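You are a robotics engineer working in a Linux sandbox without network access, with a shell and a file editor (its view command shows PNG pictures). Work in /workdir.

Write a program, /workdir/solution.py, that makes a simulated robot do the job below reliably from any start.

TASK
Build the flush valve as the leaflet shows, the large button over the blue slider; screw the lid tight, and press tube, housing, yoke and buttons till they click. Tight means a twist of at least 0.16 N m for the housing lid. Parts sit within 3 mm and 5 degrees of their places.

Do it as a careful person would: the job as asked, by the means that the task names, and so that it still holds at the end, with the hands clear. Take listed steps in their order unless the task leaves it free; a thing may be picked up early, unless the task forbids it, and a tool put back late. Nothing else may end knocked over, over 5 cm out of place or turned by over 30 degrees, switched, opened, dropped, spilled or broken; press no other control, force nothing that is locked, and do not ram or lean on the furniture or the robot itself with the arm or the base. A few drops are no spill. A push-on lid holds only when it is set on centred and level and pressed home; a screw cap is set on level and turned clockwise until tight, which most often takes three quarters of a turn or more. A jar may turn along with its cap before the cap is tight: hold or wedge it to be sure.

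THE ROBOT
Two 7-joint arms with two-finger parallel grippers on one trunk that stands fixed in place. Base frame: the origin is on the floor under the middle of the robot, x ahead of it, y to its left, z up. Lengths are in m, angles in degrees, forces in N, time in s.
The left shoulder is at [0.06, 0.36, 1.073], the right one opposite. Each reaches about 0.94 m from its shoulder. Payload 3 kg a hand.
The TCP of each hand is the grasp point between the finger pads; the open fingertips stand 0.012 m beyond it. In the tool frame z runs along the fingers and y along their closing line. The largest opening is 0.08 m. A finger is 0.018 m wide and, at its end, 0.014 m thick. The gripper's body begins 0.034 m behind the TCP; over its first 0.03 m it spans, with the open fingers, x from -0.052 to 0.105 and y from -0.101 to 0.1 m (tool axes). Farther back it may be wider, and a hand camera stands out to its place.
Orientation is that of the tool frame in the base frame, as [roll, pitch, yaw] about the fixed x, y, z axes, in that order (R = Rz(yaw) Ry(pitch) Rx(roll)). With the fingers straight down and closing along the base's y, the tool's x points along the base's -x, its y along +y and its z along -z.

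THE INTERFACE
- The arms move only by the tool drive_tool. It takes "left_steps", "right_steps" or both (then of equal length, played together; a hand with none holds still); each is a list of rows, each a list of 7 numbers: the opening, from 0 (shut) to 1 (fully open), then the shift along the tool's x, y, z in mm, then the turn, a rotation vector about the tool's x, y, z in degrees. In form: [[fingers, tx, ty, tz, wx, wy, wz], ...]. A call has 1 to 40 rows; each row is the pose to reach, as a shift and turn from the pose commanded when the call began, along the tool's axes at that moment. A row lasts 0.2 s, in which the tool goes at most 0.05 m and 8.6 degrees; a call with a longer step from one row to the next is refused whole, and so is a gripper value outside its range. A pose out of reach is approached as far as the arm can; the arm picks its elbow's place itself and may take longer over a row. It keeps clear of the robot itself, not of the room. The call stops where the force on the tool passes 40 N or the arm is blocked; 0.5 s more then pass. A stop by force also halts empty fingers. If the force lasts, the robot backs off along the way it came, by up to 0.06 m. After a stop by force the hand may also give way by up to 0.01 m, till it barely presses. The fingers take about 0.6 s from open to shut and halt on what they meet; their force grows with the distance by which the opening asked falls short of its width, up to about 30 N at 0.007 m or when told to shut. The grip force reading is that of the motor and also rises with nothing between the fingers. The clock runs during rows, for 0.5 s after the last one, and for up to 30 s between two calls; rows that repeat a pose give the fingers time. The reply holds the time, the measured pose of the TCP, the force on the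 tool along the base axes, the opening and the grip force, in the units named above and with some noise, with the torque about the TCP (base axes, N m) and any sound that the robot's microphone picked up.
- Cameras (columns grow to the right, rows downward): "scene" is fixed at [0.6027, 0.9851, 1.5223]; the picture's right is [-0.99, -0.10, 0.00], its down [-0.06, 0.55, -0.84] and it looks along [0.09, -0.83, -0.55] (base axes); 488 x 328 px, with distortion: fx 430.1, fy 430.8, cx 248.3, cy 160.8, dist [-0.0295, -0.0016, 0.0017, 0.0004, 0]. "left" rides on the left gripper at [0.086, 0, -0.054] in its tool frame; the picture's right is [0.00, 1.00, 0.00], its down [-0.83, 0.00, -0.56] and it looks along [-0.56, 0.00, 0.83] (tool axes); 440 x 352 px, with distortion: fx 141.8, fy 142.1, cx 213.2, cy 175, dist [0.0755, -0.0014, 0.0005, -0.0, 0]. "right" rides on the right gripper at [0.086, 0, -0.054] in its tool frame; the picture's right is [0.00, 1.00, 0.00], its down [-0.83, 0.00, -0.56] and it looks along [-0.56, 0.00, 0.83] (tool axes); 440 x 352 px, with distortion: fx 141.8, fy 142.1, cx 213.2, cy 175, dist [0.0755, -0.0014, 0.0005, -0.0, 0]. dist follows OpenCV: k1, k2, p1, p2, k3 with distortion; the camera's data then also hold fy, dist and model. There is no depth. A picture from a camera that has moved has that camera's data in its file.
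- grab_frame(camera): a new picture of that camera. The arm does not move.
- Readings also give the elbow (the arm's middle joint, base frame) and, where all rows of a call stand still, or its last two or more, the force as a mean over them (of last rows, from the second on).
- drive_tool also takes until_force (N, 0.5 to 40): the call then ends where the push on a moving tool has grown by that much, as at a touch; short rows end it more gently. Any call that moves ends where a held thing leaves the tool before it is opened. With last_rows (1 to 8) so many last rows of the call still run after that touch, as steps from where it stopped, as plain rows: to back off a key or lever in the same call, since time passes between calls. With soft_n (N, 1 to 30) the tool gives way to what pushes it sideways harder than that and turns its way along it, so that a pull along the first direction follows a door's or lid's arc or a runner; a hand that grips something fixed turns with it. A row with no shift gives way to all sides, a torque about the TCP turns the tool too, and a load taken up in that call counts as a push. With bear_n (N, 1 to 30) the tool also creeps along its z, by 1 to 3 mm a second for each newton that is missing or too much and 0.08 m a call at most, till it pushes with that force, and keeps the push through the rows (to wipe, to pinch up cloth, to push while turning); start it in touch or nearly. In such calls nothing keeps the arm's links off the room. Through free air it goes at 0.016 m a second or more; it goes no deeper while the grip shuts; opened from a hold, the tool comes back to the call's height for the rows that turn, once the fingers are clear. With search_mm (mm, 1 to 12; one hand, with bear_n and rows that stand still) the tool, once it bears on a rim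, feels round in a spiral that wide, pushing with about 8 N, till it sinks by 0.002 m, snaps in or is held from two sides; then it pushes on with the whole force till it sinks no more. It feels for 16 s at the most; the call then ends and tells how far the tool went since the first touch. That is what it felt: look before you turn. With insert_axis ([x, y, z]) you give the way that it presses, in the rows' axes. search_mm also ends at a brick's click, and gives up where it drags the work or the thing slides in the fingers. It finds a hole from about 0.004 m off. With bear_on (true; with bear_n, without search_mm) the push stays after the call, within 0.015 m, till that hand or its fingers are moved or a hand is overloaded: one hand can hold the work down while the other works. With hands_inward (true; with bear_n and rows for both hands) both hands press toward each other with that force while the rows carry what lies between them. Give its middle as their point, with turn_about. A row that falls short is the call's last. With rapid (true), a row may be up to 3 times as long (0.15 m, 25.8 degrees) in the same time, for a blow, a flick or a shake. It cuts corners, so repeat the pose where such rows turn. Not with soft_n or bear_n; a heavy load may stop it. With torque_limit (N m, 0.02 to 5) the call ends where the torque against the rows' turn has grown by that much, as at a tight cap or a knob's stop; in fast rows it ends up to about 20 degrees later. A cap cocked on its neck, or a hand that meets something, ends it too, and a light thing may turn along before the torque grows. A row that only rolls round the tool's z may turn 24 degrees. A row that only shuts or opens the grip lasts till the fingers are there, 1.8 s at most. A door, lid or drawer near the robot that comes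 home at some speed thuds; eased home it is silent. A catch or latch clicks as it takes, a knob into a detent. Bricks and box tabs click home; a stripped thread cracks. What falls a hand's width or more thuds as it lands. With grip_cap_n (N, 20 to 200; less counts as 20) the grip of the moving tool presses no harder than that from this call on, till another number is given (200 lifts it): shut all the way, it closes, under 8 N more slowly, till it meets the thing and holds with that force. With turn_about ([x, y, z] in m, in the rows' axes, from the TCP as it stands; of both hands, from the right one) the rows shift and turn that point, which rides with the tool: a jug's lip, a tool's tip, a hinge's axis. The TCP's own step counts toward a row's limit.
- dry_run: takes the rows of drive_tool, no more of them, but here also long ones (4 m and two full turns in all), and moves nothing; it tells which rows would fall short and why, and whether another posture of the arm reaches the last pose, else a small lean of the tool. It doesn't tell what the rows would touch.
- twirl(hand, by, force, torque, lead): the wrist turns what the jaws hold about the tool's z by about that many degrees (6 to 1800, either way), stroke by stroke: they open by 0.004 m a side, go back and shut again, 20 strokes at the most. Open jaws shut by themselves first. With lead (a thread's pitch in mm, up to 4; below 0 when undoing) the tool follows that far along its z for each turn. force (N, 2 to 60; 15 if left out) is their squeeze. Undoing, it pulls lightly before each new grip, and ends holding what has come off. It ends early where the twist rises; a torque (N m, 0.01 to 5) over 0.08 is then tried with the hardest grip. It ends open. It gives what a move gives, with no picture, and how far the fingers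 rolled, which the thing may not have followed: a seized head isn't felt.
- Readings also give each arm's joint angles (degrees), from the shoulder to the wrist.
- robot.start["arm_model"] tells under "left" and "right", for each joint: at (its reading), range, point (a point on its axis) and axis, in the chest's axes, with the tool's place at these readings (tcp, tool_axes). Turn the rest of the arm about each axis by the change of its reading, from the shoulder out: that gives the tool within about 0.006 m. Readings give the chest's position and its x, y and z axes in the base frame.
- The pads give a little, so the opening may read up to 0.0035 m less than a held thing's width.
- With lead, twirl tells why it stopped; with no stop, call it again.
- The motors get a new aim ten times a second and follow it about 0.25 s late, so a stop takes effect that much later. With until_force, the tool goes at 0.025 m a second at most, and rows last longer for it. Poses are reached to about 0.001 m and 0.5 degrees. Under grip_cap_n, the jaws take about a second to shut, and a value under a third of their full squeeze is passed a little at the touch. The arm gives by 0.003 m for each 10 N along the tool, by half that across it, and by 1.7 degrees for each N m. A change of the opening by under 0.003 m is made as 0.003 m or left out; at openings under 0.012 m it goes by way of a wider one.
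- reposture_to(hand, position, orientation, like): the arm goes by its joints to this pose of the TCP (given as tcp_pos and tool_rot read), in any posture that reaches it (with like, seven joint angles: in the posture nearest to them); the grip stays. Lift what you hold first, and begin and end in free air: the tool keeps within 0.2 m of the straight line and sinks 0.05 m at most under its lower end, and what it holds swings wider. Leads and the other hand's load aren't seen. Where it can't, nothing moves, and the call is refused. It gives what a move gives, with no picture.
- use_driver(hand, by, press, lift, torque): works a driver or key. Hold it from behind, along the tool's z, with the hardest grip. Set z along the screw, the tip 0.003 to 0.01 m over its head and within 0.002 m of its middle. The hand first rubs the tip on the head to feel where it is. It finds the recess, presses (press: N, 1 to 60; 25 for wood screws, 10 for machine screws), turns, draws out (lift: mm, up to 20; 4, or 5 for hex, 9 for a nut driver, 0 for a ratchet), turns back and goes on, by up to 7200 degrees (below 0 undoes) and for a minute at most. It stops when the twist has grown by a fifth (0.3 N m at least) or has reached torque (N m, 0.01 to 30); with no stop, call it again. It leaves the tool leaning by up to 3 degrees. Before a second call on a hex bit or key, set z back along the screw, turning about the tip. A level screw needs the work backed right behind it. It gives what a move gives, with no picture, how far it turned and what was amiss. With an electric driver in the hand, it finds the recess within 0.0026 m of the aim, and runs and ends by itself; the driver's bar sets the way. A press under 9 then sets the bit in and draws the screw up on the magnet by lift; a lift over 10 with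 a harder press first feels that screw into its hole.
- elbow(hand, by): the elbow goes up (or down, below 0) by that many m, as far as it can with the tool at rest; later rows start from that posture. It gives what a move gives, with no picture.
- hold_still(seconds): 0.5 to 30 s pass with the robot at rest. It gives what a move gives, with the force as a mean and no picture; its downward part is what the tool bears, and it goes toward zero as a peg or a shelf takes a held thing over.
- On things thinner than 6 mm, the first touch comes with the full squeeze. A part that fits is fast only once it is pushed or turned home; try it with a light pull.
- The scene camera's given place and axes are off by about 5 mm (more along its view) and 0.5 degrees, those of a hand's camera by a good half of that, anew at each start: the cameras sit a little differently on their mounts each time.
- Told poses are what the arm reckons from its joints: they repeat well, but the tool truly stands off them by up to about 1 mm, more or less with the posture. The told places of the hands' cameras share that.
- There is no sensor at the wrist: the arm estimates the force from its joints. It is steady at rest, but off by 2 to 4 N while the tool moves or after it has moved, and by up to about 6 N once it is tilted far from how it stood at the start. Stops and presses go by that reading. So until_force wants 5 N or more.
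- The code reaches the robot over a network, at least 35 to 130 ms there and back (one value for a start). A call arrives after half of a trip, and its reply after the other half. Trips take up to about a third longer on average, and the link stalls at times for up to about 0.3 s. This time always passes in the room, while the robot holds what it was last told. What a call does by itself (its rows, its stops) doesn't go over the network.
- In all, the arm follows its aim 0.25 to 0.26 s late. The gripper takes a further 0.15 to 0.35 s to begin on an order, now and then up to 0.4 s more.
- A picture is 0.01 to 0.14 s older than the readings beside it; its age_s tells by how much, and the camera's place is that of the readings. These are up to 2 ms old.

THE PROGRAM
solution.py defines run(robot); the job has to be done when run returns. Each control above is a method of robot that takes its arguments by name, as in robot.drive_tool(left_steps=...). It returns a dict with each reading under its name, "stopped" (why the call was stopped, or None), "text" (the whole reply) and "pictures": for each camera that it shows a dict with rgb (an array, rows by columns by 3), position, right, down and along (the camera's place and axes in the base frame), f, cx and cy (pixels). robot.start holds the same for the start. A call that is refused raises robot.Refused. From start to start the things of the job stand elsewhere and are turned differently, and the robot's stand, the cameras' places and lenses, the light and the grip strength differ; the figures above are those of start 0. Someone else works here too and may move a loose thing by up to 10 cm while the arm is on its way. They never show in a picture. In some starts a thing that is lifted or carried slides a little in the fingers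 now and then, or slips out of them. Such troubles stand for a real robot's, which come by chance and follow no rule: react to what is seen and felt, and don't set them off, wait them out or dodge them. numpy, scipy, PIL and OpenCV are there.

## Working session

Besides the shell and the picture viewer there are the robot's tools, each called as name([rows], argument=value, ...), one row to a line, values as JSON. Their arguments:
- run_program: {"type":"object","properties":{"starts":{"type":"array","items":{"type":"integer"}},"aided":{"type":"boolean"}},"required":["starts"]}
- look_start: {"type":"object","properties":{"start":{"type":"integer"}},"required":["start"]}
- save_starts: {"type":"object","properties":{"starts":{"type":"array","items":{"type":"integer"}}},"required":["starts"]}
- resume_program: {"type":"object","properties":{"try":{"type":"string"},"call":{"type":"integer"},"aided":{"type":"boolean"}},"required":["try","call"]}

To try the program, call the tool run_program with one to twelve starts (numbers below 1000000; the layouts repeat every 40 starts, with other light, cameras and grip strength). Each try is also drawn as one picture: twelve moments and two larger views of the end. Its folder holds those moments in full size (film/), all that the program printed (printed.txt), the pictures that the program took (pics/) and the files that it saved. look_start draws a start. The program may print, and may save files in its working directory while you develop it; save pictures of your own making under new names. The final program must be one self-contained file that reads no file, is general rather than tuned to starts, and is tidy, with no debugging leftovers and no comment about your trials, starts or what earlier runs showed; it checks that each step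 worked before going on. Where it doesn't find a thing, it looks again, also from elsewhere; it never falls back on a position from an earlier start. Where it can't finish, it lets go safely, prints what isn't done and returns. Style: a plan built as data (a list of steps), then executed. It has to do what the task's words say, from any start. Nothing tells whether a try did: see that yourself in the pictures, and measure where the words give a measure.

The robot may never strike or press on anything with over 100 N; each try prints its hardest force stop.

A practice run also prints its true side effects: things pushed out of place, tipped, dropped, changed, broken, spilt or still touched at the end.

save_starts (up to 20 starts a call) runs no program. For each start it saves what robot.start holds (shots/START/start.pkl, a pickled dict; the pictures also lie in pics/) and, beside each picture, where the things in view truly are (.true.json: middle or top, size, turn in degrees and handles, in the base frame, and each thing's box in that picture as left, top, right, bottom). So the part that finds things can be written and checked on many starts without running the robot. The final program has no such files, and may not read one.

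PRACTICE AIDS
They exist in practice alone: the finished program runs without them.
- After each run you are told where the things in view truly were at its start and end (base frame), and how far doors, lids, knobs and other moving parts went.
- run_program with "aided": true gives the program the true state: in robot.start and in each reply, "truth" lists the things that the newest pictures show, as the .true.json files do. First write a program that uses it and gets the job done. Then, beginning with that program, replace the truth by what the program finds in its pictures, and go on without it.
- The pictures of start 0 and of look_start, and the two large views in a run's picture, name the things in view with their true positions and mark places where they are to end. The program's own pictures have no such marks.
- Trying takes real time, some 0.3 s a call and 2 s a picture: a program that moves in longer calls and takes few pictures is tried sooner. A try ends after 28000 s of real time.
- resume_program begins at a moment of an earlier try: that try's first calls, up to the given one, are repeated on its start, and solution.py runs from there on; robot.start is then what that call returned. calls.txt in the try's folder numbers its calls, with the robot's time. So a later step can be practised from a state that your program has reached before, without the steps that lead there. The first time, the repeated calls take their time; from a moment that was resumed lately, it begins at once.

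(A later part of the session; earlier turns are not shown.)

```bash
cd /workdir && cut -c1-1500 runs/018_start2/printed.txt
```

```text
{'left': {'at': [11.11, 7.79, 5.01, 108.0, -0.76, 64.19, 16.42], 'range': [[-164.0, 164.0], [-99.0, 99.0], [-164.0, 164.0], [6.0, 174.0], [-164.0, 164.0], [-33.0, 179.0], [-209.0, 119.0]], 'point': [[0.06, 0.36, 0.0], [0.06, 0.36, 0.0], [0.1021, 0.3517, 0.3131], [0.1806, 0.329, 0.3019], [0.547, 0.2223, 0.2093], [0.547, 0.2223, 0.2093], [0.6315, 0.1974, 0.1024]], 'axis': [[0.0, 0.0, -1.0], [0.1926, 0.9813, 0.0], [-0.1331, 0.0261, -0.9908], [0.2768, 0.9609, -0.0118], [-0.864, 0.2543, 0.4346], [0.2824, 0.9593, 0.0001], [-0.0008, 0.0001, 1.0]], 'slides': [False, False, False, False, False, False, False], 'tcp': [0.6316, 0.1974, 0.0024], 'tool_axes': [[-1.0, -0.0004, -0.0008], [-0.0004, 1.0, -0.0001], [0.0008, -0.0001, -1.0]]}, 'right': {'at': [-5.29, -4.52, 1.09, 136.34, 0.26, 48.3, -4.22], 'range': [[-164.0, 164.0], [-99.0, 99.0], [-164.0, 164.0], [6.0, 174.0], [-164.0, 164.0], [-33.0, 179.0], [-209.0, 119.0]], 'point': [[0.06, -0.36, 0.0], [0.06, -0.36, 0.0], [0.0352, -0.3577, 0.315], [0.1172, -0.3637, 0.3215], [0.4575, -0.389, 0.1269], [0.4575, -0.389, 0.1269], [0.545, -0.3955, 0.0198]], 'axis': [[0.0, 0.0, 1.0], [0.0922, 0.9957, 0.0], [-0.0785, 0.0073, 0.9969], [0.0733, 0.9973, -0.0015], [0.7431, -0.0556, -0.6668], [0.0764, 0.9971, 0.0019], [-0.0019, 0.0021, -1.0]], 'slides': [False, False, False, False, False, False, False], 'tcp': [0.5448, -0.3953, -0.0802], 'tool_axes': [[-1.0, 0.0028, 0.0019], [0.0028, 1.0, 0.0021], [-0.0019, 0.0021, -1.0]]}}
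{'stopped': None, 'text': 'every row is in reach', 'every row is in reach': '', 'truth': [{'name': 'valve seat', 'centre': [0.687, -0.066, 0.761], 'size': [0.088, 0.088, 0.043], 'yaw': -89.0, 'tilt': 0, 'foot_top_z': [0.74, 0.783]}, {'name': 'valve seal', 'centre': [0.606, 0.05, 0.748], 'size': [0.048, 0.048, 0.016], 'yaw': -57.0, 'tilt': 0, 'foot_top_z': [0.74, 0.756]}, {'name': 'ring float', 'centre': [0.69, 0.191, 0.757], 'size': [0.044, 0.044, 0.034], 'yaw': -74.0, 'tilt': 0, 'foot_top_z': [0.74, 0.774]}, {'name': 'guide post', 'centre': [0.788, -0.308, 0.788], 'size': [0.008, 0.008, 0.08], 'yaw': -102.0, 'tilt': 0, 'foot_top_z': [0.748, 0.828]}, {'name': 'level slider', 'centre': [0.694, -0.166, 0.752], 'size': [0.02, 0.026, 0.024], 'yaw': -70.0, 'tilt': 0, 'foot_top_z': [0.74, 0.764]}, {'name': 'guide post', 'centre': [0.776, -0.36, 0.788], 'size': [0.008, 0.008, 0.08], 'yaw': -102.0, 'tilt': 0, 'foot_top_z': [0.748, 0.828]}, {'name': 'level slider', 'centre': [0.609, -0.202, 0.752], 'size': [0.02, 0.026, 0.024], 'yaw': -71.0, 'tilt': 0, 'foot_top_z': [0.74, 0.764]}, {'name': 'lift tube', 'centre': [0.801, -0.247, 0.804], 'size': [0.032, 0.032, 0.096], 'yaw': -102.0, 'tilt': 0, 'foot_top_z': [0.756, 0.852]}, {'name': 'valve housing', 'centre': [0.688, 0.056, 0.785], 'size': [0.101, 0.058, 0.09], 'yaw': -89.0, 'tilt': 0, 'foot_top_z': [0.74, 0.83]}, {'name': 'housing lid', 'centre': [0.808, 0.183, 0.748], 'size': [0.058, 0.058, 0.016], 'yaw': -110.0, 'tilt': 0, 'foot_top
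{'stopped': None, 'text': 'right hand would fall short: row 2, 3 (row 2: the arm is stretched; short by 0.283 m and 43.0 degrees; another posture of the arm reaches the last pose)', 'right hand would fall short': 'row 2, 3 (row 2: the arm is stretched; short by 0.283 m and 43.0 degrees; another posture of the arm reaches the last pose)', 'truth': [{'name': 'valve seat', 'centre': [0.687, -0.066, 0.761], 'size': [0.088, 0.088, 0.043], 'yaw': -89.0, 'tilt': 0, 'foot_top_z': [0.74, 0.783]}, {'name': 'valve seal', 'centre': [0.606, 0.05, 0.748], 'size': [0.048, 0.048, 0.016], 'yaw': -57.0, 'tilt': 0, 'foot_top_z': [0.74, 0.756]}, {'name': 'ring float', 'centre': [0.69, 0.191, 0.757], 'size': [0.044, 0.044, 0.034], 'yaw': -74.0, 'tilt': 0, 'foot_top_z': [0.74, 0.774]}, {'name': 'guide post', 'centre': [0.788, -0.308, 0.788], 'size': [0.008, 0.008, 0.08], 'yaw': -102.0, 'tilt': 0, 'foot_top_z': [0.748, 0.828]}, {'name': 'level slider', 'centre': [0.694, -0.166, 0.752], 'size': [0.02, 0.026, 0.024], 'yaw': -70.0, 'tilt': 0, 'foot_top_z': [0.74, 0.764]}, {'name': 'guide post', 'centre': [0.776, -0.36, 0.788], 'size': [0.008, 0.008, 0.08], 'yaw': -102.0, 'tilt': 0, 'foot_top_z': [0.748, 0.828]}, {'name': 'level slider', 'centre': [0.609, -0.202, 0.752], 'size': [0.02, 0.026, 0.024], 'yaw': -71.0, 'tilt': 0, 'foot_top_z': [0.74, 0.764]}, {'name': 'lift tube', 'centre': [0.801, -0.247, 0.804], 'size': [0.032, 0.032, 0.096], 'yaw': -102.0, 'tilt': 0, 'foot_top_z': [0.756, 0.852]}, {'name
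['stopped', 'text', 'clock', 'left_tcp_pos', 'left_tool_rot', 'left_wrist_force', 'left_mean force', 'left_wrist_torque', 'left_grip_width', 'left_grip_force', 'left_joint angles', 'left_elbow', 'right_tcp_pos', 'right_tool_rot', 'right_wrist_force', 'right_mean force', 'right_wrist_torque', 'right_grip_width', 'right_grip_force', 'right_joint angles', 'right_elbow', "right joints allow a turn about the tool's z of", 'chest position', 'chest axes', 'truth', 'pictures']
clock: 3.0
left_tcp_pos: [0.5005, 0.33, 0.9998]
left_tool_rot: [-179.8, 0.0, 135.1]
left_wrist_force: [-0.9, -0.6, 1.1]
left_mean force: [-0.92, -0.68, 1.19]
left_wrist_torque: [-0.04, -0.13, 0.0]
left_grip_width: 0.0801
left_grip_force: 0.1
left_joint angles: [6.0, -12.6, -2.2, 144.1, -0.4, 48.7, -40.7]
left_elbow: [0.0718, 0.3619, 1.3991]
right_tcp_pos: [0.5449, -0.3953, 0.9927]
right_tool_rot: [179.9, -0.1, 179.8]
right_wrist_force: [-0.8, -0.6, 0.4]
right_mean force: [-0.89, -0.6, 0.31]
right_wrist_torque: [0.01, -0.07, 0.02]
right_grip_width: 0.0801
right_grip_force: 0.1
right_joint angles: [-5.3, -4.5, 1.1, 136.3, 0.3, 48.3, -4.2]
right_elbow: [0.1171, -0.364, 1.395]
right joints allow a turn about the tool's z of: [120.0, -200.0]
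chest position: [0.0002, -0.0001, 1.0731]
chest axes: [[1.0, 0.0, 0.0], [0.0, 1.0, 0.0], [0.0, 0.0, 1.0]]
['stopped', 'text', 'taken', 'truth', 'pictures']
up [[-0.0, 0.5], [-0.3, 0.1], [0.7, -0.7], [-0.5, -0.3], [-0.4, -0.1]] [-0.5 -0.2] [-0.1  0.1  0. ]
up [[0.5, 0.1], [0.7, -0.3], [-0.5, 0.1], [0.5, -0.1], [0.7, -0.2]] [ 0.7 -0.2] [ 0.3 -0.2  0.4]
up [[0.1, -0.3], [0.1, -0.2], [0.2, -0.2], [-0.7, 0.2], [-0.0, 0.3]] [-0.   0.3] [-0.1 -0.  -0. ]
up [[-0.0, -0.5], [0.2, 0.2], [-0.3, -0.1], [-0.3, -0.3], [-0.5, -0.2]] [-0.5 -0.2] [-0.2  0.2 -0. ]
up [[0.1, -0.1], [0.3, -0.2], [0.3, -0.5], [-0.5, -0.2], [-0.4, 0.3]] [-0.3  0.3] [-0.3 -0.1 -0. ]
diag [[-0.4, 0.2], [-0.2, -0.3], [0.4, -0.1], [0.1, 0.2], [0.1, -0.2]] [ 0.1 -0.1] [-0.2  0.2  0.1]
diag [[-0.6, 0.1], [-0.2, 0.3], [-0.1, 0.4], [-0.3, -1.0], [0.0, -0.4]] [ 0.1 -0.6] [-0.1  0.2 -0.1]
diag [[0.1, -0.5], [-0.2, 0.2], [0.3, 0.0], [0.1, 0.5], [0.1, 0.1]] [0.1 0.2] [-0.3  0.1  0.1]
diag [[-0.2, 0.0], [-0.1, -0.2], [-0.2, 0.0], [-0.2, -0.3], [-0.2, -0.5]] [-0.2 -0.5] [0.1 0.3 0.2]
diag [[-0.2, -0.1], [-0.0, 0.2], [-0.3, -0.1], [-0.0, -0.1], [-0.0, -0.3]] [-0.  -0.3] [-0.2 -0.  -0.1]
dither [[-0.3, 0.4], [0.1, 0.1], [-0.4, -0.2], [-0.1, -0.3], [-0.1, -0.3]] [-0.2 -0.2] [ 0.1 -0.3  0. ]
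dither [[0.1, -0.1], [-0.2, -0.3], [-0.3, 0.4], [0.2, 0.1], [-0.1, -0.3]] [-0.2 -0.2] [-0.3 -0.1  0. ]
dither [[0.2, 0.0], [0.0, 0.3], [-0.3, 0.1], [-0.2, 0.0], [-0.5, -0.2]] [-0.5 -0.2] [0.  0.1 0.1]
dither [[0.0, -0.6], [-0.3, -0.0], [0.1, 0.1], [0.2, 0.3], [0.2, 0.4]] [0.1 0.4] [ 0.2 -0.1 -0.1]
dither [[-1.0, 0.6], [0.2, -0.3], [0.1, 0.3], [-0.8, -0.7], [-0.9, -0.4]] [-0.8 -0.5] [-0.4  0.3 -0.1]
plain [[-0.1, -0.7], [-0.4, 0.7], [0.5, -0.4], [0.5, -0.4], [-0.3, 0.2]] [-0. -0.] [-0.   0.1 -0.2]
plain [[1.4, -0.4], [-0.8, 0.6], [0.3, -0.0], [0.2, -0.2], [-0.1, -0.0]] [-0.1 -0. ] [ 0.3 -0.2  0.2]
plain [[0.4, 0.5], [0.1, -0.3], [0.1, -0.5], [-0.4, 0.0], [-0.5, 0.0]] [-0.6  0. ] [0.1 0.2 0. ]
plain [[0.1, 0.3], [0.0, 0.4], [-0.3, -0.6], [0.0, 0.4], [0.0, 0.6]] [0.  0.6] [-0.1 -0.1 -0.1]
plain [[-0.1, 0.3], [0.1, -0.1], [0.1, -0.1], [0.0, -0.1], [-0.1, 0.3]] [-0.1  0.3] [ 0.4  0.1 -0. ]
```

```bash
cd /workdir; ls; ls src runs; wc -l src/*; cat src/a_head.py src/b_shapes.py
```

```text
dev.py
dims.py
e1.py
e10.py
e11.py
e12.py
e13.py
e2.py
e3.py
e4.py
e5.py
e6.py
e7.py
e8.py
e9.py
explib.py
m1.py
m2.py
meas.py
pics
runs
shots
solution.py
src
start0
t1.py
t2.py
t3.py
t4.py
t5.py
tmp
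tools.py
runs:
003_start15
004_start5
005_start4
006_start2
007_start2
008_start2
009_start2
010_start2
011_start2
012_start2
013_start2
014_start2
015_start2
016_start2
017_start0
017_start1
017_start10
017_start11
017_start2
017_start3
017_start4
017_start5
017_start6
017_start7
017_start8
017_start9
018_start2

src:
a_head.py
b_shapes.py
c_view.py
d_find.py
e_fit.py
   61 src/a_head.py
  110 src/b_shapes.py
  117 src/c_view.py
   63 src/d_find.py
  118 src/e_fit.py
  469 total
import itertools
from dataclasses import dataclass, field
from functools import cached_property

import cv2
import numpy as np
from scipy import ndimage
from scipy.spatial.transform import Rotation

MM = 1e-3
TABLE = 0.74
X, Y, Z = np.eye(3)


# ---------------------------------------------------------------- poses (4 x 4)

def frame(place=(0, 0, 0), axes=np.eye(3)):
    pose = np.eye(4)
    pose[:3, :3], pose[:3, 3] = axes, place
    return pose


def shift(x=0.0, y=0.0, z=0.0):
    return frame((x, y, z))


def spin(axis, degrees=1.0):
    return frame(axes=Rotation.from_rotvec(np.multiply(axis, degrees), degrees=True).as_matrix())


def inverse(pose):
    return frame(-pose[:3, :3].T @ pose[:3, 3], pose[:3, :3].T)


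def apply(pose, points):
    return points @ pose[:3, :3].T + pose[:3, 3]


def turn_of(pose):
    return Rotation.from_matrix(pose[:3, :3]).as_rotvec(degrees=True)


def yaw_of(pose):
    return np.degrees(np.arctan2(pose[1, 0], pose[0, 0]))


def wrap(degrees, period=360):
    return (degrees + period / 2) % period - period / 2


def unit(vectors):
    return vectors / np.maximum(np.linalg.norm(vectors, axis=-1, keepdims=True), 1e-12)


def standing(x, y, yaw=0.0, z=TABLE):
    return shift(x, y, z) @ spin(Z, yaw)


def pointing_down(yaw, lean=0.0):
    """Tool axes with the camera looking toward yaw; a positive lean points the fingers that way too."""
    return spin(Z, yaw) @ spin(Y, 180 - lean)


# ---------------------------------------------------------------- shapes

class Solid:
    """An upright prism, given in mm: round (a diameter) or square-cut (two sides), maybe with a hole."""

    def __init__(self, stuff, low, high, outer, hole=None, at=(0, 0)):
        self.stuff, self.z = stuff, np.array([low, high]) * MM
        self.outer = np.atleast_1d(outer) * MM / 2
        self.hole = None if hole is None else np.atleast_1d(hole) * MM / 2
        self.at = np.array([*at, 0]) * MM

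    @staticmethod
    def _crossing(half, origin, rays):
        if len(half) == 1:
            slant = rays[:, 0] ** 2 + rays[:, 1] ** 2
            middle = -(origin[..., 0] * rays[:, 0] + origin[..., 1] * rays[:, 1]) / slant
            square = middle ** 2 - (origin[..., 0] ** 2 + origin[..., 1] ** 2 - half[0] ** 2) / slant
            root = np.sign(square) * np.sqrt(np.abs(square))
            return middle - root, middle + root
        one, two = (-half - origin[..., :2]) / rays[:, :2], (half - origin[..., :2]) / rays[:, :2]
        near, far = np.minimum(one, two), np.maximum(one, two)
        return np.maximum(near[:, 0], near[:, 1]), np.minimum(far[:, 0], far[:, 1])

    def hit(self, origin, rays):
        """How far each ray goes till it meets the solid, and on which face: 0 end, 1 outside, 2 inside."""
        origin = origin - self.at
        one, two = ((z - origin[..., 2]) / rays[:, 2] for z in self.z)
        enter, leave = self._crossing(self.outer, origin, rays)
        end = np.minimum(one, two)
        far, leave = np.maximum(end, enter), np.minimum(np.maximum(one, two), leave)
        face = (enter > end).astype(int)
        if self.hole is not None:
            enter, wall = self._crossing(self.hole, origin, rays)
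            within = (enter < far) & (far < wall)
            far, face = np.where(within, wall, far), np.where(within, 2, face)
        return np.where((far < leave) & (far > 0), far, np.inf), face

    def outline(self, eye, step):
        """Points on the solid's edges and on its contours as seen from eye, with their directions."""
        lines, points, along = [], [], []
        for half in (self.outer, self.hole):
            if half is None:
                continue
            if len(half) == 1:
                angle = np.linspace(0, 2 * np.pi, max(8, int(2 * np.pi * half[0] / step)), endpoint=False)
                ring = np.stack([np.cos(angle), np.sin(angle), 0 * angle], 1)
                points += [ring * half[0] + Z * z for z in self.z]
                along += [np.cross(Z, ring)] * 2
                away = eye[:2] - self.at[:2]
                corners = []
                if half is self.outer and np.hypot(*away) > half[0]:
                    angle = np.arctan2(away[1], away[0]) + np.array([-1, 1]) * np.arccos(half[0] / np.hypot(*away))
                    corners = np.stack([np.cos(angle), np.sin(angle)], 1) * half[0]
            else:
                corners = np.array([(-1, -1), (1, -1), (1, 1), (-1, 1)]) * half
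                lines += [((*corners[k - 1], z), (*corners[k], z)) for k in range(4) for z in self.z]
            lines += [((*corner, self.z[0]), (*corner, self.z[1])) for corner in corners]
        for start, end in np.array(lines):
            count = int(np.linalg.norm(end - start) / step)
            points.append(start + np.outer((np.arange(count) + 1) / (count + 1), end - start))
            along.append(np.tile(unit(end - start), (count, 1)))
        return np.concatenate(points) + self.at, np.concatenate(along)


STUFFS = ("table", "wood", "white", "chrome", "dark", "red", "yellow", "teal", "blue", "green", "paper", "hand")
STUFF = {name: index for index, name in enumerate(STUFFS)}

SHAPES = {
    "seat": [Solid("white", 0, 9, 89), Solid("white", 9, 25.5, 56, 36), Solid("white", 25.5, 32.7, 74.5, 36),
             Solid("white", 32.7, 36, 68.5, 60),
             *(Solid("white", 32.7, 42.5, (5, 11.5), at=(29.2 * side, 0)) for side in (-1, 1)),
             *(Solid("white", 32.7, 42.5, (11.5, 5), at=(0, 29.2 * side)) for side in (-1, 1))],
    "seal": [Solid("red", 0, 3.3, 48, 20), Solid("red", 3.3, 15, 30, 20)],
    "tube": [Solid("dark", 0, 12, 18.5), Solid("dark", 12, 17.5, 32), Solid("dark", 17.5, 96, 23.5, 18.6)],
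    "float": [Solid("yellow", 0, 33, 43.4, 25)],
    "housing": [Solid("white", 0, 77.5, 57.8, 53),
                *(Solid("white", 27, 43.7, (19, 21.8), (8.8, 8.8), at=(40.9 * side, 0)) for side in (-1, 1)),
                Solid("white", 77.5, 89.3, 50.7, 44.7)],
    "lid": [Solid("teal", 0, 12, 58.5, 52), Solid("teal", 12, 14.8, 58.5, 25.8)],
    "post": [Solid("dark", 0, 79.8, (7.7, 7.7))],
    "blue slider": [Solid("blue", 0, 23.6, (19.5, 25.8), (9, 9))],
    "green slider": [Solid("green", 0, 23.6, (19.5, 25.8), (9, 9))],
    "yoke": [*(Solid("white", 0, 8, (20, 21.8), at=(39.9 * side, 0)) for side in (-1, 1)),
             Solid("white", 8, 14, (99.8, 21.8)), Solid("chrome", 14, 17, (63.2, 36)),
             Solid("chrome", 17, 24.8, (38.6, 36), (33, 30.2), at=(-12.3, 0)),
             Solid("chrome", 17, 24.8, (27.6, 36), (22.2, 30.2), at=(17.8, 0))],
    "large button": [Solid("chrome", 0, 17.7, (31.2, 28.2)),
                     *(Solid("blue", 17.7, 17.9, 8, at=(6 * side, 0)) for side in (-1, 1))],
    "small button": [Solid("chrome", 0, 17.7, (20, 28.2)), Solid("green", 17.7, 17.9, 8)],
    "stand": [Solid("wood", 0, 27.6, (170, 60.5))],
    "leaflet": [Solid("paper", 0, 1, (420, 60), at=(0, 30))],
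}


def cast(scene, origin, rays):
    """Trace rays through a scene of (solids, pose) pairs and onto the table: distance, stuff, face, item."""
    with np.errstate(divide="ignore"):
        far = np.where(rays[:, 2] < 0, (TABLE - origin[..., 2]) / rays[:, 2], np.inf)
    stuff, face, item = np.zeros(len(rays), int), np.zeros(len(rays), int), np.full(len(rays), -1)
    for index, (solids, pose) in enumerate(scene):
        start, ways = apply(inverse(pose), origin), rays @ pose[:3, :3]
        ways = np.where(np.abs(ways) < 1e-6, 1e-6, ways)
        for solid in solids:
            distance, side = solid.hit(start, ways)
            nearer = distance < far
            far[nearer], face[nearer] = distance[nearer], side[nearer]
            stuff[nearer], item[nearer] = STUFF[solid.stuff], index
    return far, stuff, face, item
```

```bash
cd /workdir; cat src/c_view.py src/d_find.py
```

```text
# ---------------------------------------------------------------- pictures

# Colours are taken relative to the table's, which takes out the light and the camera's colour cast.
COLOURS = {"table": (0.85, 0.85, 0.85), "wood": (0.9, 0.81, 0.71), "white": (1.25, 1.43, 1.74),
           "chrome": (0.9, 1.05, 1.3), "dark": (0.45, 0.5, 0.6), "red": (1.1, 0.5, 0.5),
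           "yellow": (1.62, 1.55, 0.76), "teal": (0.44, 1.03, 1.27), "blue": (0.51, 0.88, 1.72),
           "green": (0.62, 1.22, 0.83), "paper": (1.4, 1.55, 1.75), "hand": (0.4, 0.4, 0.5)}
TINTS = {"table": (0, 0.02), "wood": (0.12, -0.2), "white": (-0.12, 0.25), "red": (0.7, -0.35),
         "yellow": (0.07, -0.65), "teal": (-0.6, 0.55), "blue": (-0.3, 0.85), "green": (-0.55, -0.05)}
FACE_SHADES = np.array([1, 0.65, 0.4])
CHROMA = 2.0


def opponent(rgb):
    red, green, blue = np.moveaxis(np.asarray(rgb), -1, 0)
    return np.stack([(red + green + blue) / 3, CHROMA * (red - green), CHROMA * (blue - (red + green) / 2)], -1)


def fingers(width):
    """The fingers and the palm in the tool frame, a little enlarged: what hides things from the hand's camera."""
    half = width / MM / 2
    return [Solid("hand", -130, -31, (52, 212)),
            *(Solid("hand", low, high, (wide, thick), at=(0, side * (half + inner + thick / 2)))
              for side in (-1, 1)
              for low, high, wide, inner, thick in ((-11, 14, 22, -1, 17), (-22, -6, 24, 1, 22), (-40, -16, 28, 3, 28)))]


class Camera:
    """What holds for all pictures of one hand's camera: the error of its mount and the colour of the table in it."""

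    def __init__(self):
        self.error, self.tables = np.eye(4), []

    @property
    def table(self):
        return np.median(self.tables, 0)


class View:
    """One picture of a hand's camera."""

    def __init__(self, picture, camera, tool, width):
        self.camera, self.tool, self.hand = camera, tool, (fingers(width), tool)
        self.rgb = cv2.GaussianBlur(np.asarray(picture["rgb"], np.float32), (0, 0), 0.6)
        left, _, right = np.linalg.svd(np.array([picture["right"], picture["down"], picture["along"]]).T)
        self.told = frame(picture["position"], left @ right)
        self.focus = np.array([picture["f"], picture.get("fy", picture["f"])])
        self.middle = np.array([picture["cx"], picture["cy"]])
        self.dist = np.array(picture.get("dist", np.zeros(5)), float)
        self.size = np.array(self.rgb.shape[1::-1])

    @property
    def pose(self):
        return self.told @ self.camera.error

    @property
    def eye(self):
        return self.pose[:3, 3]

    def _distort(self, x, y):
        k1, k2, p1, p2, k3 = self.dist
        r2 = np.minimum(x * x + y * y, 9)
        gain = 1 + r2 * (k1 + r2 * (k2 + r2 * k3))
        return np.stack([x * gain + 2 * p1 * x * y + p2 * (r2 + 2 * x * x),
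                         y * gain + 2 * p2 * x * y + p1 * (r2 + 2 * y * y)], -1)

    def project(self, points):
        seen = apply(inverse(self.pose), points)
        depth = np.maximum(seen[..., 2], 1e-3)
        return self._distort(seen[..., 0] / depth, seen[..., 1] / depth) * self.focus + self.middle

    def rays(self, pixels):
        flat = cv2.undistortPoints(((pixels - self.middle) / self.focus).reshape(-1, 1, 2), np.eye(3), self.dist)[:, 0]
        return unit(np.column_stack([flat, np.ones(len(flat))])) @ self.pose[:3, :3].T

    def inside(self, pixels, margin=2):
        return np.all((pixels > margin) & (pixels < self.size - 1 - margin), axis=-1)

    @staticmethod
    def sample(image, pixels, how=cv2.INTER_LINEAR):
        """Values of an image at a grid (rows by columns by 2) of pixels."""
        return cv2.remap(image, pixels.astype(np.float32), None, how)

    def table_colour(self):
        """The commonest colour of the work area in this picture."""
        points = np.stack(np.meshgrid(np.arange(0.54, 0.85, 0.006), np.arange(-0.5, 0.35, 0.006), [TABLE]), -1)
        points = points.reshape(-1, 3)
        pixels = self.project(points)
        free = self.inside(pixels) & (cast([self.hand], self.eye, unit(points - self.eye))[3] < 0)
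        colours = self.sample(self.rgb, pixels[free][None])[0] + 1
        level = colours.mean(1, keepdims=True)
        tints = colours / level
        tint = np.median(tints, 0)
        for reach in (0.1, 0.05, 0.03):
            tint = np.mean(tints[np.argsort(np.linalg.norm(tints - tint, axis=1))[:int(len(tints) * (0.4 + 4 * reach))]], 0)
        return tint * np.median(level)

    @cached_property
    def colours(self):
        return opponent((self.rgb + 1) / self.camera.table).astype(np.float32)

    @cached_property
    def shares(self):
        """For each stuff a map of the pixels that look like it; the map of "hand" marks those that the hand leaves free."""
        level, tint = self.colours[..., 0], self.colours[..., 1:] / self.colours[..., :1] / CHROMA
        names = list(TINTS)
        nearest = np.argmin([((tint - TINTS[name]) ** 2).sum(-1) for name in names], 0)
        looks = {name: nearest == index for index, name in enumerate(names)}
        looks["chrome"] = looks["white"]
        looks["dark"] = looks["white"] & (level < 0.85) | (looks["table"] | looks["wood"]) & (level < 0.45)
        looks["paper"] = ~(looks["table"] & (tint[..., 1] < 0.08) | looks["wood"])
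        pixels = np.stack(np.meshgrid(*map(np.arange, self.size)), -1)[::2, ::2]
        free = cast([self.hand], self.eye, self.rays(pixels.reshape(-1, 2)))[3] < 0
        looks["hand"] = cv2.resize(free.reshape(pixels.shape[:2]).astype(np.uint8), tuple(self.size)) > 0
        return {name: (mask & looks["hand"]).astype(np.float32) for name, mask in looks.items()}


# ---------------------------------------------------------------- finding things

class Survey:
    """Several pictures merged into maps of the work area, one for each height and stuff."""
    CELL = 2 * MM

    def __init__(self, views, low=(0.46, -0.66), high=(1.12, 0.5)):
        self.views, self.layers = views, {}
        self.grid = np.stack(np.meshgrid(*(np.arange(a, b, self.CELL) for a, b in zip(low, high)), [0]), -1)[:, :, 0]

    def layer(self, stuff, level):
        """The share of the pictures that show this stuff at each place, level cells above the table."""
        if level not in self.layers:
            points = self.grid + Z * (TABLE + level * self.CELL)
            sums = dict.fromkeys(self.views[0].shares, 0)
            for view in self.views:
                pixels = view.project(points)
                weight = np.float32(np.maximum(unit(view.eye - points)[..., 2], 0) ** 4)
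                for name, share in view.shares.items():
                    sums[name] = sums[name] + weight * view.sample(share, pixels)
            self.layers[level] = {name: (total / (sums["hand"] + 0.01)) ** 2 for name, total in sums.items()}
        return self.layers[level][stuff]

    def match(self, name, pose):
        """How well each place looks like the top of the part in this pose, with nothing of its kind around it."""
        reach = int(radius_of(name, pose) / self.CELL) + 6
        across = np.arange(-reach, reach + 1) * self.CELL
        origins = np.stack(np.meshgrid(across, across, [TABLE + 1]), -1).reshape(-1, 3)
        far, stuff, _, item = (values.reshape(len(across), -1) for values in
                               cast([(SHAPES[name], pose)], origins, np.tile(-Z, (len(origins), 1))))
        level = 2 * np.round((1 - far) / self.CELL / 2).astype(int)
        main = np.bincount(stuff[item == 0]).argmax()
        gap, nearest = ndimage.distance_transform_edt(~ndimage.binary_fill_holes(item == 0), return_indices=True)

        def share(kind, mask, levels=level):
            return sum(cv2.filter2D(self.layer(STUFFS[kind], height), -1, np.float32(mask & (levels == height)))
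                       for height in np.unique(levels[mask])) / mask.sum()

        score = share(main, (item == 0) & (stuff == main))
        for kind in set(stuff[item == 0]) - {main}:
            score *= 0.7 + 0.3 * share(kind, (item == 0) & (stuff == kind))
        return score - share(main, (gap > 1) & (gap < 5), level[tuple(nearest)])

    def find(self, name, rest, yaws, allowed=True):
        """The best (score, pose) of a part that lies like rest, turned by one of yaws, at an allowed place."""
        best = (-np.inf, None)
        for yaw in yaws:
            pose = standing(0, 0, yaw) @ rest
            score = np.where(allowed, self.match(name, pose), -1)
            cell = np.unravel_index(score.argmax(), score.shape)
            if score[cell] > best[0]:
                best = (score[cell], frame(self.grid[cell]) @ pose)
        return best


def points_of(name, pose, step=4 * MM):
    return apply(pose, np.concatenate([solid.outline(10 * X, step)[0] for solid in SHAPES[name]]))


def radius_of(name, pose):
    return np.linalg.norm(points_of(name, pose)[:, :2], axis=1).max()
```

```bash
cd /workdir; cat src/e_fit.py dev.py t2.py t3.py
```

```text
# ---------------------------------------------------------------- measuring by edges

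ON_TABLE = (0.01, 0.01, 0, 0, 0, 0.2)
MOUNT = (0.003, 0.003, 0.005, 0.008, 0.008, 0.008)


@dataclass
class Body:
    """Parts that move as one. slack: how far it may shift (m) along and turn (rad) about axes, through pivot."""
    parts: dict
    pose: np.ndarray
    slack: tuple = ON_TABLE
    axes: np.ndarray = field(default_factory=lambda: np.eye(3))
    pivot: np.ndarray = field(default_factory=lambda: np.zeros(3))
    support: dict = field(default_factory=dict)

    def scene(self):
        return [(SHAPES[kind_of(name)], self.pose @ place) for name, place in self.parts.items()]


def kind_of(name):
    return name.split(" #")[0]


def visible_edges(view, solids, pose, scene):
    """Edge points of a part that the view shows, their normals in the picture and the colour step to expect."""
    distance = np.linalg.norm(pose[:3, 3] + pose[:3, 2] * solids[-1].z[1] - view.eye)
    step = np.clip(2.5 * distance / view.focus[0], 1.5 * MM, 4 * MM)
    outlines = [solid.outline(apply(inverse(pose), view.eye), step) for solid in solids]
    points = apply(pose, np.concatenate([each[0] for each in outlines]))
    along = np.concatenate([each[1] for each in outlines]) @ pose[:3, :3].T
    pixels = view.project(points)
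    keep = view.inside(pixels, 4)
    offset = points[keep] - view.eye
    keep[keep] = cast(scene, view.eye, unit(offset))[0] > np.linalg.norm(offset, axis=1) - 0.3 * MM
    if not keep.any():
        return None
    points, pixels = points[keep], pixels[keep]
    tangent = view.project(points + along[keep] * step) - pixels
    normal = unit(tangent)[:, ::-1] * (1, -1)
    _, stuff, face, _ = (values.reshape(2, -1) for values in
                         cast(scene, view.eye, view.rays(pixels + normal * [[[0.7]], [[-0.7]]])))
    colour = opponent([COLOURS[name] for name in STUFFS])[stuff] * FACE_SHADES[face][..., None]
    change = colour[0] - colour[1]
    mirror = (stuff == STUFF["chrome"]) & (face > 0)
    vague = (stuff[0] == stuff[1]) & ((face[0] == 2) == (face[1] == 2)) | mirror.any(0)
    change[vague | (np.linalg.norm(change, axis=1) < 0.15)] = 0
    weight = np.minimum(np.linalg.norm(tangent, axis=1) / 2, 1) * np.where(vague, 0.5, 1) * np.where(mirror.any(0), 0.5, 1)
    weight[(stuff == STUFF["hand"]).any(0)] = 0
    return tuple(each[weight > 0] for each in (points, normal, unit(change), weight))


def seek_edges(view, points, normal, change, reach):
    """How far off, in pixels along the normals, the picture shows these edges, and how clearly (0 to 1)."""
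    steps = np.arange(-reach - 1, reach + 1.01, 0.25)
    line = view.project(points)[:, None] + normal[:, None] * steps[:, None]
    side = (normal[:, ::-1] * (1, -1))[:, None]
    profile = sum(view.sample(view.colours, line + k * side, cv2.INTER_CUBIC) for k in (-0.8, 0, 0.8)) / 3
    slope, steps = profile[:, 4:] - profile[:, :-4], steps[2:-2]
    strength = np.where(change.any(1)[:, None], np.einsum("nsc,nc->ns", slope, change), np.linalg.norm(slope, axis=2))
    before, here, after = strength[:, :-2], strength[:, 1:-1], strength[:, 2:]
    peaks = np.where((here >= before) & (here > after), np.maximum(here, 0), 0)
    pick = np.arange(len(points)), (np.sqrt(peaks) * np.exp(-(steps[1:-1] / reach) ** 2)).argmax(1)
    bend = np.minimum(before[pick] - 2 * here[pick] + after[pick], -1e-9)
    offset = steps[1:-1][pick[1]] + 0.25 * np.clip((before[pick] - after[pick]) / bend / 2, -1, 1)
    return offset, np.clip((peaks[pick] - 0.02) / 0.1, 0, 1)


def fit(views, bodies, others=(), calibrate=False, reaches=(5, 4, 3, 2, 2, 1.5, 1.5)):
    """Move the bodies, and if asked the cameras on their mounts, till the edges lie where the views show them.

    Leaves in each body's support, for each part, the share of its visible edges that were found."""
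    cameras = list({id(view.camera): view.camera for view in views}.values()) if calibrate else []
    slack = np.ravel([body.slack for body in bodies] + [MOUNT] * len(cameras))
    moved = np.zeros(len(slack))
    for reach in reaches:
        scene = [item for body in bodies for item in body.scene()] + list(others)
        rows, found, total = [], {}, {}
        for view, (index, body) in itertools.product(views, enumerate(bodies)):
            for name, (solids, pose) in zip(body.parts, body.scene()):
                edges = visible_edges(view, solids, pose, [*near_sight(view, pose, scene), view.hand])
                if edges is None or not len(edges[0]):
                    continue
                points, normal, change, weight = edges
                offset, clear = seek_edges(view, points, normal, change, reach)
                found[index, name] = found.get((index, name), 0) + weight @ ((np.abs(offset) < 0.9) & (clear > 0.2))
                total[index, name] = total.get((index, name), 0) + weight.sum()
                pull = np.einsum("knc,nc->nk", view.project(points + np.eye(3)[:, None] * 1e-5) - view.project(points), normal) * 1e5
                slopes = np.zeros((len(points), len(bodies) + len(cameras), 2, 3))
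                slopes[:, index] = np.stack([pull, np.cross(points - apply(body.pose, body.pivot), pull)], 1) @ body.axes
                if calibrate:
                    slopes[:, len(bodies) + cameras.index(view.camera)] = \
                        -np.stack([pull, np.cross(points - view.eye, pull)], 1) @ view.pose[:3, :3]
                rows.append(np.column_stack([slopes.reshape(len(points), -1) * slack, offset, weight * clear]))
        for index, body in enumerate(bodies):
            body.support = {name: found.get((index, name), 0) / (total.get((index, name), 0) + 3) for name in body.parts}
        if not rows:
            return
        rows, step = np.concatenate(rows), np.zeros(len(slack))
        slopes, offset, weight = rows[:, :-2], rows[:, -2], rows[:, -1]
        for scale in (reach / 2, reach / 3, reach / 4, reach / 4):
            weighted = slopes.T * weight / (1 + ((offset - slopes @ step) / scale) ** 2)
            step = np.linalg.solve(weighted @ slopes + np.eye(len(slack)), weighted @ offset - moved)
        moved += step
        steps = (step * slack).reshape(-1, 2, 3)
        for body, (slide, twist) in zip(bodies, steps):
            pivot = frame(apply(body.pose, body.pivot), body.axes)
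            body.pose = pivot @ frame(slide) @ spin(np.degrees(twist)) @ inverse(pivot) @ body.pose
        for camera, (slide, twist) in zip(cameras, steps[len(bodies):]):
            camera.error = camera.error @ frame(slide) @ spin(np.degrees(twist))


def near_sight(view, pose, scene):
    """The items of a scene that may stand before or right behind a part at pose."""
    way = unit(pose[:3, 3] - view.eye)
    return [item for item in scene if np.linalg.norm(np.cross(item[1][:3, 3] - view.eye, way)) < 0.13]
import glob, json, pickle, os
from PIL import Image
for _f in sorted(glob.glob('/workdir/src/[a-z]_*.py')):
    exec(compile(open(_f).read(),_f,'exec'))
from tools import tile, L, virt, project
def truth_scene(trs):
    """truth lists -> {name: [poses]}"""
    names={'valve seat':'seat','valve seal':'seal','ring float':'float','guide post':'post','level slider':'slider','lift tube':'tube','valve housing':'housing','housing lid':'lid','button yoke':'yoke','large push button':'large button','small push button':'small button','post stand':'stand','valve leaflet':'leaflet'}
    out={}
    for tr in trs:
        for t in tr or []:
            n=names[t['name']]; c=t['centre']; z=t['foot_top_z'][0]
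            P=standing(c[0],c[1],t['yaw'],z); l=out.setdefault(n,[])
            for k,q in enumerate(l):
                if np.linalg.norm(q[:2,3]-P[:2,3])<0.015 or n not in('post','slider'): l[k]=P; break
            else: l.append(P)
    return out
def rpy(r): return Rotation.from_euler('xyz',r,degrees=True).as_matrix()
def load_survey(run):
    d=L(f'/workdir/runs/{run}/survey.pkl'); cams={'left':Camera(),'right':Camera()}
    views=[View(v['pic'],cams[v['hand']],frame(v['tcp'],rpy(v['rot'])),0.08) for v in d['views']]
    for v in views: v.camera.tables.append(v.table_colour())
    T=truth_scene(d['truth'])
    def blueness(P):
        c=[]
        for v in views:
            u=v.project(apply(P,np.array([[0,0.009,0.024],[0,-0.009,0.024]])))
            if v.inside(u).all() and u[:,1].max()<215: q=v.sample(v.rgb,u[None])[0].mean(0); c.append(q[2]/q[1])
        return np.median(c)
    s=sorted(T.pop('slider'),key=blueness); T['green slider']=[s[0]]; T['blue slider']=[s[1]]
    return views,T
def load_pkl(f,cam,hand=None):
    d=L(f'/workdir/runs/{f}.pkl'); p=np.array(d['pic']['position'])
    if hand is None: hand=min(('left','right'),key=lambda h:np.linalg.norm(p-d['last'][h+'_tcp_pos']))
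    l=d['last']; v=View(d['pic'],cam,frame(l[hand+'_tcp_pos'],rpy(l[hand+'_tool_rot'])),l[hand+'_grip_width']); v.truth=truth_scene([d.get('truth')]); v.which=hand
    return v
def overlay(view,bodies,c,half,n=480,gain=1.3,others=(),reach=1.5,raw=None):
    s=6; im=cv2.resize(np.clip(view.rgb*gain,0,255).astype(np.uint8),None,fx=s,fy=s,interpolation=cv2.INTER_CUBIC)
    scene=[i for b in bodies for i in b.scene()]+list(others)
    for b in bodies:
        for solids,pose in b.scene():
            e=visible_edges(view,solids,pose,scene+[view.hand])
            if e is None or not len(e[0]): continue
            off,clear=seek_edges(view,e[0],e[1],e[2],reach)
            for u,nn,o,cl,ch in zip(view.project(e[0]),e[1],off,clear,e[2]):
                col=(255,0,0) if cl<0.2 else (0,255,0) if ch.any() else (0,200,255)
                q=lambda u:(int((u[0]+.5)*s*4-2),int((u[1]+.5)*s*4-2))
                if cl>=0.2: cv2.line(im,q(u),q(u+nn*o),(255,0,255),1,cv2.LINE_AA,2)
                cv2.circle(im,q(u),4,col,-1,cv2.LINE_AA,2)
    P=view.pose
    return virt(dict(rgb=im,position=P[:3,3],right=P[:3,0],down=P[:3,1],along=P[:3,2],dist=view.dist,f=view.focus[0]*s,fy=view.focus[1]*s,cx=(view.middle[0]+.5)*s-.5,cy=(view.middle[1]+.5)*s-.5),c,half,n)
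def camerr(c): return np.round(np.r_[c.error[:3,3]*1000,turn_of(c.error)],2)
STAND={'stand':np.eye(4),'tube':shift(-0.058,0,0.016),'post #1':shift(0.004,0,0.008),'post #2':shift(0.058,0,0.008)}
from dev import *
import time,sys
for s in range(12):
    views,T=load_survey(f'017_start{s}'); t=time.time()
    S=Survey(views); out=[]
    for n,yaws in [('stand',range(0,180,6)),('seat',[0]),('housing',range(0,180,10)),('yoke',range(0,180,10)),('seal',[0]),('float',[0]),('lid',[0]),('blue slider',range(0,180,15)),('green slider',range(0,180,15)),('large button',range(0,180,15)),('small button',range(0,180,15)),('tube',[0]),('post',[0]),('leaflet',range(-125,-55,5))]:
        rest=shift(z={'tube':0.016,'post':0.008}.get(n,0))
        sc,P=S.find(n,rest,yaws)
        if n not in T: out.append(f'{n[:7]} {sc:.2f} ?'); continue
        Ts=[Q@shift(y=-0.0965) if n=='leaflet' else Q for Q in T[n]]
        Q=min(Ts,key=lambda Q:np.linalg.norm(Q[:2,3]-P[:2,3])); e=np.linalg.norm(Q[:2,3]-P[:2,3])*1000
        far=np.all([np.linalg.norm(S.grid[...,:2]-Q[:2,3],axis=-1)>0.03 for Q in Ts],0)
        sc2,_=S.find(n,rest,yaws,far)
        out.append(f'{n[:7]} {sc:.2f}/{sc2:.2f} {e:.0f}'+(f',{wrap(yaw_of(P)-yaw_of(Q),180):.0f}' if len(yaws)>1 else ''))
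    print(s,round(time.time()-t),' | '.join(out),flush=True)
from dev import *
import time,sys
E={}
for s in range(12):
    views,T=load_survey(f'017_start{s}'); t=time.time()
    rng=np.random.default_rng(s)
    B={n:Body(STAND if n=='stand' else {n:np.eye(4)},shift(*rng.normal(0,0.002,2))@T[n][0]@spin(Z,rng.normal(0,4))) for n in T if n not in('post','tube','leaflet')}
    fit(views,list(B.values()),calibrate=True)
    out=[]
    for n,b in B.items():
        e=(b.pose-T[n][0])[:2,3]*1000; a=wrap(yaw_of(b.pose)-yaw_of(T[n][0])); E.setdefault(n,[]).append([*e,a,b.support[n]])
    print(s,round(time.time()-t),camerr(views[0].camera),camerr(views[-1].camera),flush=True)
    pickle.dump((B,views[0].camera.error,views[-1].camera.error),open(f'tmp/fit{s}.pkl','wb')) if 0 else None
for n,e in E.items(): e=np.array(e); print(f'{n:14s}',e.mean(0).round(2),e.std(0).round(2),np.abs(e[:,:3]).max(0).round(1),e[:,3].min().round(2))
```

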